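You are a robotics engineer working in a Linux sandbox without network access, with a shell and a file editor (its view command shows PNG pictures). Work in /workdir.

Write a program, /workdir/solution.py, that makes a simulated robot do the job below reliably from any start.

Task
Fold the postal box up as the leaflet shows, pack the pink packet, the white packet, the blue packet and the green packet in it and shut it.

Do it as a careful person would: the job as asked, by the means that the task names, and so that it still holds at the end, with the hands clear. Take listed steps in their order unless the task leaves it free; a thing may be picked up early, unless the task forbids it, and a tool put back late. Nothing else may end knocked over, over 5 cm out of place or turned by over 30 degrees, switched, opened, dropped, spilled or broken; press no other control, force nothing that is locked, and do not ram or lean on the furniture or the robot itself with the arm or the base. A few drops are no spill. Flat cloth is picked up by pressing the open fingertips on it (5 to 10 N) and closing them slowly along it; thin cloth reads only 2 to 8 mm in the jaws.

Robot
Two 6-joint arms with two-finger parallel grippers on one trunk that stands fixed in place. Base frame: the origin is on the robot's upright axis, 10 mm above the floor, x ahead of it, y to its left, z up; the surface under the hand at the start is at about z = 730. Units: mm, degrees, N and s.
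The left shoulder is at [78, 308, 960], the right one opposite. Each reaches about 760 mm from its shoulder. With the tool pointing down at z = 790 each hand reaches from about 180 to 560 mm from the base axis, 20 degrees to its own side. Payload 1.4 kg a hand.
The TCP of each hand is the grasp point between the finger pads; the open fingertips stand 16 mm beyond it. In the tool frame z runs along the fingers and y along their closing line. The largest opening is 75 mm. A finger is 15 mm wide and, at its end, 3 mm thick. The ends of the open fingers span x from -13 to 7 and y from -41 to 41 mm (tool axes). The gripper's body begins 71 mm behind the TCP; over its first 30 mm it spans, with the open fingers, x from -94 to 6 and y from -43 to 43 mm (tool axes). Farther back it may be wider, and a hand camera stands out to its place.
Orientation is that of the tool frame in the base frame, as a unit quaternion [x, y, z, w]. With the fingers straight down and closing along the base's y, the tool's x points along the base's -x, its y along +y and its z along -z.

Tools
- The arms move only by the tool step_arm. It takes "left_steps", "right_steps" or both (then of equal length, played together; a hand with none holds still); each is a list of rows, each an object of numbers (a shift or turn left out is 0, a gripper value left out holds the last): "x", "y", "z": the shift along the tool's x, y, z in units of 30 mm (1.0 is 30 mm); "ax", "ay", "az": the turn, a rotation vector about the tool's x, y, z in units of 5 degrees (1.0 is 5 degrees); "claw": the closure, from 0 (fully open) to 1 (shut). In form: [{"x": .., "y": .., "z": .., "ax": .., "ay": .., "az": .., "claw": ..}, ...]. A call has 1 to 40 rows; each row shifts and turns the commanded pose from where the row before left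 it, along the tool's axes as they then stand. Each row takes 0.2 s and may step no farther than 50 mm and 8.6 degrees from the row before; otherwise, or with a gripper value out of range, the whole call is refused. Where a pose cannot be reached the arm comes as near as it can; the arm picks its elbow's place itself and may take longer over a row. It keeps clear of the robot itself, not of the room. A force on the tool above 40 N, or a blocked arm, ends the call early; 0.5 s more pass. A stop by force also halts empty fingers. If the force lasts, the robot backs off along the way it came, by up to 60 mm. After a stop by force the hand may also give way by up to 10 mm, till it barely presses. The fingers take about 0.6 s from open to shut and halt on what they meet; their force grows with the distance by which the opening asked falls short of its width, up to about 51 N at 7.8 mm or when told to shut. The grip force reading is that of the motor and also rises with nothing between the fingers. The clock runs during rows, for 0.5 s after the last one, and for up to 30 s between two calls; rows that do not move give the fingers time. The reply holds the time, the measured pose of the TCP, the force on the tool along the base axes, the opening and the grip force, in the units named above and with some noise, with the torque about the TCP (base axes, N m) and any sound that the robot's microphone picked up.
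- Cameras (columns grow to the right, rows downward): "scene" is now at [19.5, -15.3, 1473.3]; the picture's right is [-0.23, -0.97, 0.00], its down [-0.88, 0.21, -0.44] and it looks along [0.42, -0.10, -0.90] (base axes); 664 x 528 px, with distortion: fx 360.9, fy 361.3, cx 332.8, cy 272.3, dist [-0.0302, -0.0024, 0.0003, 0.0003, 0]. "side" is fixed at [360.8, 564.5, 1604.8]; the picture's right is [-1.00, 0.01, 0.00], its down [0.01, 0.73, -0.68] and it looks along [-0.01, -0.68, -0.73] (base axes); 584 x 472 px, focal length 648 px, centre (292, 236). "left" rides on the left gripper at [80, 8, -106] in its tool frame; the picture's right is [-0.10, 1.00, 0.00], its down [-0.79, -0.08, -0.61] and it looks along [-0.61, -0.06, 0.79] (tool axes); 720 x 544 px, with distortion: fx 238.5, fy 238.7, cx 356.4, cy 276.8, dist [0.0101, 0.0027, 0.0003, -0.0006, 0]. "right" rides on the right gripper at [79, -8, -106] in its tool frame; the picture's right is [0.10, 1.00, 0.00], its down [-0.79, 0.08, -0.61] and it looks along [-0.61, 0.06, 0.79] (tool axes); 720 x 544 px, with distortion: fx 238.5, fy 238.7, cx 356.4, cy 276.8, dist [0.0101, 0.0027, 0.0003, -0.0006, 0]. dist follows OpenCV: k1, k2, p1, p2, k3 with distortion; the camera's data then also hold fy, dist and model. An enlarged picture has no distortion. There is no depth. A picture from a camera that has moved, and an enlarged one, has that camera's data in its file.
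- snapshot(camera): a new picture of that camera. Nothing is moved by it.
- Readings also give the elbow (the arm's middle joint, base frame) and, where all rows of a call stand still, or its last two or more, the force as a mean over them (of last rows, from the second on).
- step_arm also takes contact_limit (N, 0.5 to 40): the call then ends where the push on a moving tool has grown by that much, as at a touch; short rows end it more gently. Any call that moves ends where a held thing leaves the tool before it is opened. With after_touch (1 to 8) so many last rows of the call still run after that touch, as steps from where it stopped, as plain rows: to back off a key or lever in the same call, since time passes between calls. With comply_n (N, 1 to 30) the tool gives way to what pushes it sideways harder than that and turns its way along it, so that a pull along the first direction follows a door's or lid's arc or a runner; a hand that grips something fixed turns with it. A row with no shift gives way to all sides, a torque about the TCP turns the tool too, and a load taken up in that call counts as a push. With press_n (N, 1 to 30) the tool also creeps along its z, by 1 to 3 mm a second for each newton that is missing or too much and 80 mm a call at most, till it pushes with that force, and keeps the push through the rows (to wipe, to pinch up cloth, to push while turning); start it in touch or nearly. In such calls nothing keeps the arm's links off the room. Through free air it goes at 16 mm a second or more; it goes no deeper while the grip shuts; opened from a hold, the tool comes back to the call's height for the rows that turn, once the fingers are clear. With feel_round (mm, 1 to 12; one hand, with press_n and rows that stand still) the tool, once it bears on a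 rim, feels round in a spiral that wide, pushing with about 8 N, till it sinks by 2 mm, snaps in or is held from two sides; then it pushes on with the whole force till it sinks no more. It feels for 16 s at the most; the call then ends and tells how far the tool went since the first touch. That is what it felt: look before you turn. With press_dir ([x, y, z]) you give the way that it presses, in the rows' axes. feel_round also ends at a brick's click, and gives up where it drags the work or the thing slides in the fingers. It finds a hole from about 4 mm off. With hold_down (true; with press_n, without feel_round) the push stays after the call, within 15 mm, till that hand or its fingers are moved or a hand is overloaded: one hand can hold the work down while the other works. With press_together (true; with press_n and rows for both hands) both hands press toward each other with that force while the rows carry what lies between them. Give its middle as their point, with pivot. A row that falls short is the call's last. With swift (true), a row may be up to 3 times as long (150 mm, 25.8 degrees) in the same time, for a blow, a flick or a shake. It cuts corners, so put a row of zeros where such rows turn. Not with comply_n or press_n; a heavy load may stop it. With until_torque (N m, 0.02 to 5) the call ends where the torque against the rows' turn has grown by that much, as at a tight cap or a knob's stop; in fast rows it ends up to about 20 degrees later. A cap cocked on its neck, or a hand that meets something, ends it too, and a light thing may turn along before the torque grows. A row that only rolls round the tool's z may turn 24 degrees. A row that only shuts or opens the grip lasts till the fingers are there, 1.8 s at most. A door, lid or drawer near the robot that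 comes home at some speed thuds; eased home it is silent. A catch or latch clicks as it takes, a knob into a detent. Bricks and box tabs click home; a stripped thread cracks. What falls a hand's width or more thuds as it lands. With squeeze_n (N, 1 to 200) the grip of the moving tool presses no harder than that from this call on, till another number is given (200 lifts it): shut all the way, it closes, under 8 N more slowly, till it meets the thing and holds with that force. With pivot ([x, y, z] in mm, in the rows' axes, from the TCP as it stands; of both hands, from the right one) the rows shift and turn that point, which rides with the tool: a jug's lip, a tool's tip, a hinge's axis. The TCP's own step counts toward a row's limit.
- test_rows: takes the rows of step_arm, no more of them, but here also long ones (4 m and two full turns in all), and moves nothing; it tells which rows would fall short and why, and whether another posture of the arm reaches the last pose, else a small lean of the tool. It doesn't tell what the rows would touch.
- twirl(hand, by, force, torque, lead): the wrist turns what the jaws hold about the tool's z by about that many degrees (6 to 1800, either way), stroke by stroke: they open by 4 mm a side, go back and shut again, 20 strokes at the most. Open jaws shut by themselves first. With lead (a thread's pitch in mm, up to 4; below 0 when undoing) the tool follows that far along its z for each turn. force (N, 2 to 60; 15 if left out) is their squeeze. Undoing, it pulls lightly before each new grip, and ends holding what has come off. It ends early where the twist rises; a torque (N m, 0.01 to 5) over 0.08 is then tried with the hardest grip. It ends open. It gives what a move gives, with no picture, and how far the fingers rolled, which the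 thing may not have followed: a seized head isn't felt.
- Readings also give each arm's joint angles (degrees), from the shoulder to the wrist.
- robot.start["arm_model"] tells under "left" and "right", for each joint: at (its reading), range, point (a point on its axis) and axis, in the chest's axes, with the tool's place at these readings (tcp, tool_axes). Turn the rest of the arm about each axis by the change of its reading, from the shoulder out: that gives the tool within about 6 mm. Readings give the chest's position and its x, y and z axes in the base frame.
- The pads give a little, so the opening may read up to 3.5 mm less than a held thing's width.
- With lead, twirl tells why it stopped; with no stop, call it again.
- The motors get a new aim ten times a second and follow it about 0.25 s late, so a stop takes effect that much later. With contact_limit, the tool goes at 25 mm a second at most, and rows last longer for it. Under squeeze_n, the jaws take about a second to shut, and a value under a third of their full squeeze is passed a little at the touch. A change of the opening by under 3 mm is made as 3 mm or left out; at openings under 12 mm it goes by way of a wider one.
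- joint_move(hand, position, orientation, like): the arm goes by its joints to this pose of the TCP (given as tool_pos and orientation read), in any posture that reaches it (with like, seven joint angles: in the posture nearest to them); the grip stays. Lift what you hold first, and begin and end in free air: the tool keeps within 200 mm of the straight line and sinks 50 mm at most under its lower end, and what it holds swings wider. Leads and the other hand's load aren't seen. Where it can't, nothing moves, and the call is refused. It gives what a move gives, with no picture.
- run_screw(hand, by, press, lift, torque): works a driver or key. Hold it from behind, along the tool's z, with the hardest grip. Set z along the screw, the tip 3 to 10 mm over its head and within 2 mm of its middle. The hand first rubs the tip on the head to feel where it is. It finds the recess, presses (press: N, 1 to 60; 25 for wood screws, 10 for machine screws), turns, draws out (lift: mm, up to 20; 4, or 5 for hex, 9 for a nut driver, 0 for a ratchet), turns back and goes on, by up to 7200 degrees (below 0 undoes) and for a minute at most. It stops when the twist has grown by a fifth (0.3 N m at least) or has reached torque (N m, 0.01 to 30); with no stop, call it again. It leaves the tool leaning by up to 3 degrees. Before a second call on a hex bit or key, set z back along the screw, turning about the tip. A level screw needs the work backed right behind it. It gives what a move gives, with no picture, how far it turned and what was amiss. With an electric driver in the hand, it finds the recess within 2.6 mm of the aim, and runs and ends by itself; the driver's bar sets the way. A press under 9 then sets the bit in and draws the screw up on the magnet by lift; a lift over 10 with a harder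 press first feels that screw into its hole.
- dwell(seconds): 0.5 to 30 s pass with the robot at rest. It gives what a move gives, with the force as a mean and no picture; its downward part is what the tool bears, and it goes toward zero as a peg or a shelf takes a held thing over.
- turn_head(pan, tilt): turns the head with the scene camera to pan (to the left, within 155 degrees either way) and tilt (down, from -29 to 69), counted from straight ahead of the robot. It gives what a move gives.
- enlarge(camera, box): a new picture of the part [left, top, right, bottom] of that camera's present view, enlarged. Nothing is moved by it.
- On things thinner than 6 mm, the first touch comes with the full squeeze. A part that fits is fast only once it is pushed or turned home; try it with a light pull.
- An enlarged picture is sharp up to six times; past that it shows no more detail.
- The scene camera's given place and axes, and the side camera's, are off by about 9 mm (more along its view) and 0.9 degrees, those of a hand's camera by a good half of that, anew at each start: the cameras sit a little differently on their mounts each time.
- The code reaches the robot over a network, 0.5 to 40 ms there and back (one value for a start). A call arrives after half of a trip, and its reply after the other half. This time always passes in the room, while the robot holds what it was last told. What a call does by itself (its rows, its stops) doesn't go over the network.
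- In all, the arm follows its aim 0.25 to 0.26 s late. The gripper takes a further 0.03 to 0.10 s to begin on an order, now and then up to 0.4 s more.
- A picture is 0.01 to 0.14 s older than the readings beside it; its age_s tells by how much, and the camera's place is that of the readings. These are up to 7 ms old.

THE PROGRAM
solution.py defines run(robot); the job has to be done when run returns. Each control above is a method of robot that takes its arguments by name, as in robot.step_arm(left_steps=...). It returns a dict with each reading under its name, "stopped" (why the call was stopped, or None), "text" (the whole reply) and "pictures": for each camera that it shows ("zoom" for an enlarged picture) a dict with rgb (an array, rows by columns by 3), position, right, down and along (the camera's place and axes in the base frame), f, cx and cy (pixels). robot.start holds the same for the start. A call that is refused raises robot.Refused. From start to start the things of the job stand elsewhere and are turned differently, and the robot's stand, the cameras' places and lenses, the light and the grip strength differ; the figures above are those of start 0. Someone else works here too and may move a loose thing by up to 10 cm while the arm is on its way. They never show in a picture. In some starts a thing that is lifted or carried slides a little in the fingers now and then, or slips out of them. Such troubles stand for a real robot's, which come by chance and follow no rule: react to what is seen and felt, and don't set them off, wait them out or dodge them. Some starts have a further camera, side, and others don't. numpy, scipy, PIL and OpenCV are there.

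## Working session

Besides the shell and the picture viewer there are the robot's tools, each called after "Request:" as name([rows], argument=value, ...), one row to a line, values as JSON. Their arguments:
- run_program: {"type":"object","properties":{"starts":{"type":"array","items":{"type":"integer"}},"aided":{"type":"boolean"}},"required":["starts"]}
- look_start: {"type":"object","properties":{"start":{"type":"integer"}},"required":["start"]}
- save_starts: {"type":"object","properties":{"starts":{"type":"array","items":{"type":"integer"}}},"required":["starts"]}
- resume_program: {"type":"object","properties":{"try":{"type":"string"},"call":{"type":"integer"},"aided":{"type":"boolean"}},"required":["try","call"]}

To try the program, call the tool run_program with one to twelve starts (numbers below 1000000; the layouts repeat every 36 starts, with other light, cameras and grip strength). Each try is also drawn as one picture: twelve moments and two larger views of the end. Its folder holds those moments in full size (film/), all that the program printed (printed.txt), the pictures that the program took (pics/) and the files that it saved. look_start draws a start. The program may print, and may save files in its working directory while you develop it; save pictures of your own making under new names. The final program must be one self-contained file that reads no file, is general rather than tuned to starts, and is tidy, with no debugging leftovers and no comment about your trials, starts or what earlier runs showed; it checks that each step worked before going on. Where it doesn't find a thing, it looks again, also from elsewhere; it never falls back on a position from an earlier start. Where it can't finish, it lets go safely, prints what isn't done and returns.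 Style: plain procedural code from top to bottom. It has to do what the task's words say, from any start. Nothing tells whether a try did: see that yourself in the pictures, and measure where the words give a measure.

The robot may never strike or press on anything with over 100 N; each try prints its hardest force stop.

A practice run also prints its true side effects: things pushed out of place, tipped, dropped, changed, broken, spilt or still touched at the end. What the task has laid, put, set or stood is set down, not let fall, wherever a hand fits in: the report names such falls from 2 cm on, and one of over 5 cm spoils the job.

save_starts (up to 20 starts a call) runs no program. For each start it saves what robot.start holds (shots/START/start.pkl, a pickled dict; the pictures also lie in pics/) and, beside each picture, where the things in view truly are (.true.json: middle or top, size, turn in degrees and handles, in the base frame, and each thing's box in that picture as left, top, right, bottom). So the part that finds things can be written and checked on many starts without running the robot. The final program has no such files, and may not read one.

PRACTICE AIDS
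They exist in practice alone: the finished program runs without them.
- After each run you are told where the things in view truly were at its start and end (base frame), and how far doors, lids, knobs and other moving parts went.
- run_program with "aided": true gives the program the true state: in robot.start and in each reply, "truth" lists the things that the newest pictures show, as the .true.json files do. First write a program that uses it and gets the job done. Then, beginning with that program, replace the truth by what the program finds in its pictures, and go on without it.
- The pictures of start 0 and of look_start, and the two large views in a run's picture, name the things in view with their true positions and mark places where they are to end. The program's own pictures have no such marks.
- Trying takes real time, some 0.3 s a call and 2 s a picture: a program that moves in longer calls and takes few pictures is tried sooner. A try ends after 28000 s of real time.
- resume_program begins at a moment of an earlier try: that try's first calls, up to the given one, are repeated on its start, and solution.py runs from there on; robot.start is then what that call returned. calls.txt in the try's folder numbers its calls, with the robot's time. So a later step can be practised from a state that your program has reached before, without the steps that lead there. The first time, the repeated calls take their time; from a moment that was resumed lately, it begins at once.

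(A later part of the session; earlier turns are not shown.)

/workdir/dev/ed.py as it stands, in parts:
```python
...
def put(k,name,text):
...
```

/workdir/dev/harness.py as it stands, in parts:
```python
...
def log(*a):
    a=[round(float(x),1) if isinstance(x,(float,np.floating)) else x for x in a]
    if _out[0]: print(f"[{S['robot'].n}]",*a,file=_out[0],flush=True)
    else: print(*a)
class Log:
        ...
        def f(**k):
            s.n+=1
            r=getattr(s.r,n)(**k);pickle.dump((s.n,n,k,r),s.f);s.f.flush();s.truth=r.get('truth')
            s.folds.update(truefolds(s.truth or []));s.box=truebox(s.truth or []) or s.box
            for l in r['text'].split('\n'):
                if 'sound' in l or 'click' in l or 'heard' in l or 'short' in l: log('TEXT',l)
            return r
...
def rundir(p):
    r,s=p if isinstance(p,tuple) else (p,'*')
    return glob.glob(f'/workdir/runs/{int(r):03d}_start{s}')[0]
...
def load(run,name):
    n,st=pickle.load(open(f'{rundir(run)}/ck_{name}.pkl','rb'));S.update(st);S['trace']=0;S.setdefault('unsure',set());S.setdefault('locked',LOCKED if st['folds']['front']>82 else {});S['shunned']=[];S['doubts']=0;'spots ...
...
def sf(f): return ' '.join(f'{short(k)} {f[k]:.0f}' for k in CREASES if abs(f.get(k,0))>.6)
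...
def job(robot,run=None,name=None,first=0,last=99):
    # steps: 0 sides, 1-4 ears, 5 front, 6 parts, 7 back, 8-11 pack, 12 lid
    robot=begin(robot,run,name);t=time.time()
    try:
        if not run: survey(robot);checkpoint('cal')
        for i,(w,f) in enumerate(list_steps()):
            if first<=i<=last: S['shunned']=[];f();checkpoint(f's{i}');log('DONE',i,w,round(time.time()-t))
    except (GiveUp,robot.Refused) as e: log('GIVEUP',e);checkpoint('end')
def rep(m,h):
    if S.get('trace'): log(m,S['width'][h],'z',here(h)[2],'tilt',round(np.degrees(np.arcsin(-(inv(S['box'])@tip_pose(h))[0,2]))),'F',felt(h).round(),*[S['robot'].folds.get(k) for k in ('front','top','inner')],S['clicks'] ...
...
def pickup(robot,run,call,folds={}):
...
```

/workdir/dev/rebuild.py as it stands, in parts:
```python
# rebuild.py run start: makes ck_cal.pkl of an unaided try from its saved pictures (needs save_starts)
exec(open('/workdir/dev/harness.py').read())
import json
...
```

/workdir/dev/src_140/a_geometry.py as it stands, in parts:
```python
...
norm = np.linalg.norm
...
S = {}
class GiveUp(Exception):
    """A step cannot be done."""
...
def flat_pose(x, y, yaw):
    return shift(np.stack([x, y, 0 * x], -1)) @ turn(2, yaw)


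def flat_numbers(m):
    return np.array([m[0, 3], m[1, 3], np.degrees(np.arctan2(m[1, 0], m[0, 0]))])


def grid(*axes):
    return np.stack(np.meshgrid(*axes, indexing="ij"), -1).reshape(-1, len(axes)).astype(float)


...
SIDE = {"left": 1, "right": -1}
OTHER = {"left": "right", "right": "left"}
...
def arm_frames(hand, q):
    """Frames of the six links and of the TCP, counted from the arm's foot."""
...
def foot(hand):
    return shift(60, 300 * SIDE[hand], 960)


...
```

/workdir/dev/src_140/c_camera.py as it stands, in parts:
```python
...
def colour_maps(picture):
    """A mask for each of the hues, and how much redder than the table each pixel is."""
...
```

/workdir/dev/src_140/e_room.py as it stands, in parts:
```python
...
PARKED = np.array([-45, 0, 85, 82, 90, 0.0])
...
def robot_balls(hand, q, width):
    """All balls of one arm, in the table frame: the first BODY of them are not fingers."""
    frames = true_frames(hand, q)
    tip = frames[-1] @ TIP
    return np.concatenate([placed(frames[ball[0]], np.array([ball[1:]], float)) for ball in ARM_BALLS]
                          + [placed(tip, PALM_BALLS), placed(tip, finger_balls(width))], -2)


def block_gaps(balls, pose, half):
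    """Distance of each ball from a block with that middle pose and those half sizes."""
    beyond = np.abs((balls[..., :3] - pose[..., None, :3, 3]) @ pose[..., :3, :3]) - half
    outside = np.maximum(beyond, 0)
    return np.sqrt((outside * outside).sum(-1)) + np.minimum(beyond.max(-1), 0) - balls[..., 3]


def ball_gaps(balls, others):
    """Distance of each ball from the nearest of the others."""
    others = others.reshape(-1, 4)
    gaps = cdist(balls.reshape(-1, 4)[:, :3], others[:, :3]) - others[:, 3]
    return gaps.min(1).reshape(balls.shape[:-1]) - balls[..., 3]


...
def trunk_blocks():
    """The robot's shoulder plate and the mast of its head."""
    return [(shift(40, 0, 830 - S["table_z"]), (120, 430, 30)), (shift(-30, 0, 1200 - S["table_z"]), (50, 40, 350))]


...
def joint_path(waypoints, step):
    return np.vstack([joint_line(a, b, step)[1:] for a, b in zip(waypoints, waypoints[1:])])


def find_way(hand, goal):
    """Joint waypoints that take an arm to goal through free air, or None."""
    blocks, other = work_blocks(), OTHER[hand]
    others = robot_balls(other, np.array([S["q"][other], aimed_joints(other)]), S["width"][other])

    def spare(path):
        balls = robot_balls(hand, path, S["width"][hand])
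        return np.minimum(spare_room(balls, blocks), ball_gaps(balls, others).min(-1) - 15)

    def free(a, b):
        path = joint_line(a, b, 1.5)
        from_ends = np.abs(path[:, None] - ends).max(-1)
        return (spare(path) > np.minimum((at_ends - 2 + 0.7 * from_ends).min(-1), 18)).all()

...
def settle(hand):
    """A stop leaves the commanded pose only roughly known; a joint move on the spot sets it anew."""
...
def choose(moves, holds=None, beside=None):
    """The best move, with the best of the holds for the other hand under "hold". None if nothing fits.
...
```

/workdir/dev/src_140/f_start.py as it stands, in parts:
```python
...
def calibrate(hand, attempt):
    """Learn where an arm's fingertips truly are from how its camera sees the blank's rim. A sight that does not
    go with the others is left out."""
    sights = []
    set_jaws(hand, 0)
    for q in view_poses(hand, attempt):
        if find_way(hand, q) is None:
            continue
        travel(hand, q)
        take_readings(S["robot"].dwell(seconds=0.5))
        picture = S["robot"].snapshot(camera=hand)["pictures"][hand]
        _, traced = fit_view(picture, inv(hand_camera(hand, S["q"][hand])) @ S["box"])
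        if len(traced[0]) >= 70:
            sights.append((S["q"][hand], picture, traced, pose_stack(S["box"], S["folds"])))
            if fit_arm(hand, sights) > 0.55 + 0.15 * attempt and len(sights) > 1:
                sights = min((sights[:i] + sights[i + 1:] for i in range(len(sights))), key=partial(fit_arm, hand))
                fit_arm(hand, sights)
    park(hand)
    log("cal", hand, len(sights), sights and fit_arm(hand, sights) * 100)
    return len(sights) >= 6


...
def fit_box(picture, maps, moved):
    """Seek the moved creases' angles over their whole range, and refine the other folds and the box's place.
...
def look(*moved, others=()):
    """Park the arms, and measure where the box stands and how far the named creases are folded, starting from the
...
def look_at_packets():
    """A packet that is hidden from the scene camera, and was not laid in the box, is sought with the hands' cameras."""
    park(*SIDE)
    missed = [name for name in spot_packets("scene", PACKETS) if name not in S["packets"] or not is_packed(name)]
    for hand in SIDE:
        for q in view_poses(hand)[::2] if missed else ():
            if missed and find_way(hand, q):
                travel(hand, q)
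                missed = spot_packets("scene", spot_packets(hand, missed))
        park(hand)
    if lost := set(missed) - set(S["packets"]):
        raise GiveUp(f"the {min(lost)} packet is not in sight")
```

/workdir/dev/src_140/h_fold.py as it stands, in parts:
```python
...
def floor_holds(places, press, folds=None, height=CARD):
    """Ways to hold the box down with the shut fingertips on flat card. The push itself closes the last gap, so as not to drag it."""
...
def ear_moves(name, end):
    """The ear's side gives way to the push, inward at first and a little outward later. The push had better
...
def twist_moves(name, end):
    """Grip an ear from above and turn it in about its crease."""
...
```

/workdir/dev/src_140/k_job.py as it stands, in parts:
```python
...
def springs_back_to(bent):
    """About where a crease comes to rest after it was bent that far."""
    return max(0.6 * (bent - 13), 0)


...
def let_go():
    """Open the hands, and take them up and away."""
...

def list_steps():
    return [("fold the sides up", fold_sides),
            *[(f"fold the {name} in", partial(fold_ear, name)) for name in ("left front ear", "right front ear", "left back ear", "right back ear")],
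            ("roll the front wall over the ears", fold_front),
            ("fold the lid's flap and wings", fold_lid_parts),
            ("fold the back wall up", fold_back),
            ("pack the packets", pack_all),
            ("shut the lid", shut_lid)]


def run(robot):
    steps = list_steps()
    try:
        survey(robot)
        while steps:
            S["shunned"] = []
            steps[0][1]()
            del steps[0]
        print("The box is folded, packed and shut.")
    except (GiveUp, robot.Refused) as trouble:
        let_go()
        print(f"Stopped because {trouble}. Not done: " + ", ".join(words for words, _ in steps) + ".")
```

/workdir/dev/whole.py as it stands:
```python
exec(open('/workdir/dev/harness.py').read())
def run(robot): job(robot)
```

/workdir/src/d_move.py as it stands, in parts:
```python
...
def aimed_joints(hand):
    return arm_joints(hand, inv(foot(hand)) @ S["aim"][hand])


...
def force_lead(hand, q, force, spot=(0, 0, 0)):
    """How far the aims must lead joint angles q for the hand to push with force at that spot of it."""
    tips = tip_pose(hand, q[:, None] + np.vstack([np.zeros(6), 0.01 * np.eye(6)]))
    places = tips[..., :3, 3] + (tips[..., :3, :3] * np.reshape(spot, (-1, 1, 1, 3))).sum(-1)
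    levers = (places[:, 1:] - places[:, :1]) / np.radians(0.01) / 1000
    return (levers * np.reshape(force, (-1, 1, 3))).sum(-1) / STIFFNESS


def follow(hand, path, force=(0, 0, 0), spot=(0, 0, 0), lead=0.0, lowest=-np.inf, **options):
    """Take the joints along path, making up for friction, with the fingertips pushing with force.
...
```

```bash
cd /workdir/dev; cat > q_.py <<'EOF'
from t_pk import *
import json
load((140,394),'cal');d=rundir((140,394))
def pic(f): return {**json.load(open(f[:-3]+'json')),'rgb':cv2.imread(f)[...,::-1].copy()}
S['box']=S['T']@flat_pose(394.,-171.,95.);S['folds'].update({'left side':83,'right side':83,'left front ear':80})
p=pic(d+'/pics/456_zoom.png');_,S['box'],S['folds']=fit_box(p,colour_maps(p),('left front ear',));print(flat_numbers(S['box']),sf(S['folds']),S['table_z'])
name='right front ear';end=147;now=S['folds'][name]
holds = floor_holds(grid((-170, -50, 50, 120), (-40, 40)), 10)
pushes = ear_moves(name, end)
twists = [{**move, "cost": move["cost"] + less / 3} for less in (0, 30, 60) if not less or springs_back_to(end - less) > now + 30 for move in twist_moves(name, end - less)]
for ms in (pushes,twists):
    m=choose(ms,holds)
    if not m: continue
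    h=m['hand'];o=OTHER[h];print('squeeze' in m,h,m['score'],m['spare'],m['path'][0],'hold',m['hold']['path'][-1])
    S['q']={h:PARKED,o:m['hold']['path'][-1]};S['width']={h:m['widths'][0],o:0}
    S['aim']={a:foot(a)@arm_frames(a,S['q'][a]+(a==o)*force_lead(a,S['q'][a][None],(0,0,-12))[0])[-1] for a in SIDE}
    w=find_way(h,m['path'][0]);print(len(w))
    for q in joint_path([PARKED,*w],5)[-12:]:
        b=robot_balls(h,q,S['width'][h]);g=block_gaps(b[4:],*trunk_blocks()[0]);own=norm(b[11:,None,:3]-b[None,:3,:3],axis=-1).min(-1)-b[11:,3]-55
        print(q.round(),'plate',g.min().round(),g.argmin()+4,b[g.argmin()+4].round(),'own',own.min().round(),'other',ball_gaps(b,robot_balls(o,np.array([S['q'][o],aimed_joints(o)]),0)).min().round())
EOF
python3 q_.py; cd ..; grep -h -o "the arm would meet [a-z' ]*\|would meet [a-z' ]*" runs/*/o.txt | sort | uniq -c; grep -B1 -A2 "meet" runs/139_start378/o.txt | cut -c1-250
```

```text
[ 393.  -171.9   95.7] RS 82 LS 74 LFE 80 758.9544692837853
False left 21.78694941630579 30.0 [ 50.2  24.5 112.1  23.8  57.9 -27.6] hold [ -2.6  39.2 101.1  37.6 112.   82.8]
1
[ -2.  11.  97.  56.  76. -12.] plate 215.0 16 [293. 329. 302.  26.] own 109.0 other 472.0
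[  3.  12.  99.  53.  74. -14.] plate 208.0 16 [301. 311. 288.  26.] own 115.0 other 436.0
[  7.  13. 100.  50.  72. -15.] plate 201.0 16 [307. 292. 274.  26.] own 121.0 other 400.0
[ 12.  15. 101.  47.  71. -17.] plate 193.0 16 [311. 273. 260.  26.] own 128.0 other 364.0
[ 17.  16. 103.  44.  69. -18.] plate 185.0 16 [314. 252. 245.  26.] own 135.0 other 330.0
[ 22.  17. 104.  41.  68. -19.] plate 175.0 16 [314. 231. 231.  26.] own 142.0 other 296.0
[ 26.  18. 105.  38.  66. -21.] plate 164.0 16 [311. 210. 216.  26.] own 150.0 other 264.0
[ 31.  20. 107.  35.  64. -22.] plate 152.0 16 [307. 189. 201.  26.] own 158.0 other 236.0
[ 36.  21. 108.  32.  63. -23.] plate 138.0 16 [300. 168. 187.  26.] own 166.0 other 213.0
[ 41.  22. 109.  30.  61. -25.] plate 123.0 16 [291. 147. 172.  26.] own 171.0 other 193.0
[ 45.  23. 111.  27.  60. -26.] plate 107.0 16 [280. 128. 158.  26.] own 177.0 other 179.0
[ 50.  24. 112.  24.  58. -28.] plate 87.0 27 [248. -30.  74.   1.] own 183.0 other 169.0
True right 26.933653586966265 29.92948874563419 [ 59.1  21.9 113.4  40.2  98.3 -35.2] hold [32.1 69.9 50.5 51.9 54.6 11.1]
2
[ 14.  10. 104.  55. 101. -12.] plate 195.0 16 [ 271. -289.  292.   26.] own 99.0 other 175.0
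[ 19.  11. 106.  52. 102. -13.] plate 187.0 16 [ 272. -272.  282.   26.] own 102.0 other 150.0
[ 24.  11. 107.  50. 103. -14.] plate 178.0 16 [ 270. -256.  272.   26.] own 104.0 other 130.0
[ 29.  12. 109.  48. 104. -15.] plate 168.0 16 [ 268. -240.  263.   26.] own 107.0 other 117.0
[ 34.  13. 111.  45. 104. -16.] plate 158.0 16 [ 264. -224.  253.   26.] own 109.0 other 94.0
[ 39.  14. 112.  43. 105. -17.] plate 147.0 16 [ 258. -209.  244.   26.] own 112.0 other 74.0
[ 43.  15. 114.  41. 106. -18.] plate 136.0 25 [ 281. -100.  197.   19.] own 114.0 other 58.0
[ 48.  16. 115.  38. 107. -19.] plate 115.0 25 [264. -84. 186.  19.] own 116.0 other 43.0
[ 53.  16. 117.  36. 108. -20.] plate 94.0 25 [245. -70. 176.  19.] own 116.0 other 38.0
[ 58.  17. 119.  34. 109. -21.] plate 72.0 25 [225. -58. 165.  19.] own 116.0 other 37.0
[ 59.  20. 116.  37. 104. -28.] plate 69.0 25 [222. -55. 164.  19.] own 130.0 other 30.0
[ 59.  22. 113.  40.  98. -35.] plate 59.0 88 [222.  11. 133.  11.] own 143.0 other 23.0
     16 the arm would meet the other arm
     85 the arm would meet the robot's body
[514] lead left 19.7
[537] TEXT right hand out of reach, approached as far as the arm can: row 7 (row 7: the arm would meet the other arm; short by 7.0 mm and 0.0 degrees)
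[537] STOPPED out of reach, approached as far as the arm can: row 7 (row 7: the arm would meet the other arm; short by 7.0 mm and 0.0
[539] settle False 0.1
[541] look [430. -12.  72.] err [0.3 0.  0.5] 0.96 1.00 front 43/42 inner 21/20
```

```bash
cd /workdir/dev; grep -n "def travel" -A16 ../src/e_room.py; cat > e_.py <<'EOF'
from ed import *
rep('e','''def find_way(hand, goal):
    """Joint waypoints that take an arm to goal through free air, or None."""''','''def find_way(hand, goal, berth=18):
    """Joint waypoints that take an arm to goal through free air, or None. Away from its ends the way has berth mm to spare."""''')
rep('e','''0.7 * from_ends).min(-1), 18)).all()''','''0.7 * from_ends).min(-1), berth)).all()''')
put('e','travel','''
def try_travel(hand, goal):
    """Take an arm to joint angles goal through free air, giving things a wider berth after each stop. False if it does not get there."""
    for berth in (18, 33, 48):
        if hand in S["unsure"]:
            settle(hand)
        way = find_way(hand, goal, berth) or find_way(hand, goal, 12)
        if way is None:
            break
        if follow(hand, joint_path([S["q"][hand], *way], 5)):
            return True
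    S["shunned"] += [(hand, goal)] * 2
    return False


def travel(hand, goal):
    if not try_travel(hand, goal):
        raise GiveUp(f"the {hand} arm finds no free way")
''')
rep('f','''        if find_way(hand, q) is None:
            continue
        travel(hand, q)
''','''        if not try_travel(hand, q):
            continue
''')
rep('f','''            if missed and find_way(hand, q):
                travel(hand, q)
''','''            if missed and try_travel(hand, q):
''')
rep('k','''def list_steps():''','''def persevere(step):
    """A step that fails is begun anew after a fresh look at the box, shunning the postures in which it went wrong."""
    S["shunned"] = []
    for _ in range(2):
        with suppress(GiveUp, S["robot"].Refused):
            return step()
        log("AGAIN")
        let_go()
        look(*(name for name, angle in S["seen"].items() if abs(S["folds"][name] - angle) > 10))
    return step()


def list_steps():''')
rep('k','''            S["shunned"] = []
            steps[0][1]()
''','''            persevere(steps[0][1])
''')
rep('harness.py',"S['shunned']=[];f();checkpoint","persevere(f);checkpoint")
rep('an',"            if w[1]=='tow' and 'None' in l","            if w[1]=='AGAIN': x.append('AGAIN@'+n)\n            if w[1]=='tow' and 'None' in l")
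EOF
python3 e_.py; cat > ../solution.py <<'EOF'
exec(open('/workdir/dev/harness.py').read())
def run(robot):
    robot=pickup(robot,(140,394),408,{'left side':80,'right side':83,'left front ear':80})
    try:
        for w,f in list_steps()[2:3]: persevere(f);log('DONE',w)
    except GiveUp as e: log('GIVEUP',e)
    print(open('o.txt').read()[-3500:])
EOF
```

```text
163:def travel(hand, goal):
164-    """Take an arm to joint angles goal through free air."""
165-    for _ in range(3):
166-        if hand in S["unsure"]:
167-            settle(hand)
168-        way = find_way(hand, goal)
169-        if way is None:
170-            break
171-        if follow(hand, joint_path([S["q"][hand], *way], 5)):
172-            return
173-    raise GiveUp(f"the {hand} arm finds no free way")
174-
175-
176-def park(*hands):
177-    for hand in sorted(hands, key=lambda hand: find_way(hand, PARKED) is None):
178-        if np.abs(S["want"][hand] - PARKED).max() > 2:
179-            travel(hand, PARKED)
```

Request:
resume_program(try="140_start394", call=408, aided=true)

```text
start 394: the program ran to its end; ended at 949 s after 76 calls; force stops 0; side effects: none; picture: runs/142_start394/film.png
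truly, at the start (base frame, mm): postal box middle [356.0, -210.0, 747.0], turned 149.0 degrees; packet middle [297.0, 205.0, 758.0], turned -127.0 degrees; postal box inside top [355.0, -211.0, 748.0], turned 149.0 degrees; packet middle [344.0, 87.0, 755.0], turned -163.0 degrees; packet middle [514.0, 138.0, 756.0], turned -133.0 degrees; packet middle [407.0, 184.0, 759.0], turned -130.0 degrees; postal box right front ear middle [305.0, -42.0, 747.0], turned to 0.0 degrees (shut 90.0, open 0.0); postal box right side middle [244.0, -142.0, 747.0], turned to 0.0 degrees (shut 90.0, open 0.0); postal box front wall middle [416.0, -111.0, 747.0], turned to -0.0 degrees (shut 90.0, open 0.0); postal box wall top middle [430.0, -88.0, 747.0], turned to -0.0 degrees (shut 90.0, open 0.0); postal box inner wall middle [444.0, -65.0, 747.0], turned to -0.0 degrees (shut 90.0, open 0.0); postal box right back ear middle [184.0, -241.0, 747.0], turned to 0.0 degrees (shut 90.0, open 0.0); postal box back wall middle [296.0, -309.0, 747.0], turned to -0.0 degrees (shut 90.0, open 0.0); postal box left front ear middle [528.0, -177.0, 747.0], turned to -0.0 degrees (shut 90.0, open 0.0); postal box left side middle [467.0, -278.0, 747.0], turned to 0.0 degrees (shut 90.0, open 0.0); link lead middle [367.0, 304.0, 749.0]
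truly, at the end (base frame, mm): postal box middle [394.0, -172.0, 747.0], turned -174.0 degrees; packet middle [297.0, 205.0, 758.0], turned -127.0 degrees; postal box inside top [394.0, -174.0, 748.0], turned -174.0 degrees; packet middle [344.0, 87.0, 755.0], turned -163.0 degrees; packet middle [514.0, 138.0, 756.0], turned -133.0 degrees; packet middle [407.0, 184.0, 759.0], turned -130.0 degrees; postal box right lid wing middle [296.0, -412.0, 747.0], turned to 0.1 degrees (shut 90.0, open 0.0); link lead middle [378.0, 418.0, 749.0]; postal box right back ear middle [292.0, -297.0, 770.0], turned to 0.1 degrees (shut 90.0, open 0.0); postal box lid flap middle [426.0, -503.0, 747.0], turned to 0.0 degrees (shut 90.0, open 0.0); postal box lid middle [416.0, -397.0, 747.0], turned to 0.0 degrees (shut 90.0, open 0.0); link lead middle [367.0, 304.0, 749.0]; link plug middle [484.0, 434.0, 752.0], turned -95.0 degrees; link plug middle [480.0, 382.0, 752.0], turned -95.0 degrees; postal box back wall middle [405.0, -287.0, 747.0], turned to -0.0 degrees (shut 90.0, open 0.0); link plug middle [474.0, 320.0, 752.0], turned -95.0 degrees
truly, parts that move: postal box right front ear turns from 90 (shut) to 0 (open) degrees: 0 at the start, -9.5 to 147.8 on the way, 79.7 at the end; postal box right side turns from 90 (shut) to 0 (open) degrees: 0 at the start, 0 to 139.1 on the way, 72.8 at the end; postal box front wall turns from 90 (shut) to 0 (open) degrees: -0 at the start, -0 to 0.3 on the way, 0 at the end; postal box wall top turns from 90 (shut) to 0 (open) degrees: -0 at the start, -0 to 0.1 on the way, 0.1 at the end; postal box inner wall turns from 90 (shut) to 0 (open) degrees: -0 at the start, -0 to -0 on the way, -0 at the end; postal box right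 back ear turns from 90 (shut) to 0 (open) degrees: 0 at the start, -9.4 to 0.1 on the way, 0.1 at the end; postal box back wall turns from 90 (shut) to 0 (open) degrees: -0 at the start, -0.6 to 0.5 on the way, -0 at the end; postal box left front ear turns from 90 (shut) to 0 (open) degrees: -0 at the start, -4.2 to 151 on the way, 80.2 at the end
[410] settle False 0.1
[411] settle False 0.1
[416] pickup [ 391.9 -171.6   95.1] RS 83 LS 80 LFE 80
[417] look [ 393. -172.   96.] err [-0.4 -1.1  0.5] 0.95 1.00 
[417] lead right 27.0
[423] TEXT right hand out of reach, approached as far as the arm can: row 23 (row 23: the arm would meet the other arm; short by 4.0 mm and 3.0 degrees)
[423] STOPPED out of reach, approached as far as the arm can: row 23 (row 23: the arm would meet the other arm; short by 4.0 mm and 3.0
[424] settle False 0.1
[425] TEXT right hand out of reach, approached as far as the arm can: row 1 (row 1: the arm would meet the other arm; short by 8.0 mm and 5.0 degrees)
[425] STOPPED out of reach, approached as far as the arm can: row 1 (row 1: the arm would meet the other arm; short by 8.0 mm and 5.0
[426] settle False 0.2
[427] TEXT right hand out of reach, approached as far as the arm can: row 1 (row 1: the arm would meet the other arm; short by 4.0 mm and 2.0 degrees)
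[427] STOPPED out of reach, approached as far as the arm can: row 1 (row 1: the arm would meet the other arm; short by 4.0 mm and 2.0
[427] AGAIN
[433] settle False 0.1
[435] look [ 393. -172.   96.] err [-0.  -0.7 -0.3] 0.95 1.00 
[435] lead left 30.1
[460] look [ 393. -172.   96.] err [ 0.  -0.7 -0.3] 0.95 1.00 RFE 43/44
[460] push left 47.2
[484] look [ 392. -172.   96.] err [-0.1 -0.3 -0.3] 0.95 1.00 RFE 78/80
[484] DONE fold the right front ear in
```

```bash
cd /workdir; cp dev/whole.py solution.py; rm -rf dev/src_143; cp -r src dev/src_143; dev/dryall 4 10
```

```text
4 65 s place 5 tow 4 aside 2 draw 0 low push20 lead26 push29 | ok ['9']
10 61 s place 6 tow 6 aside 2 draw 0 low push17 lead19 push29 | ok ['9']
```

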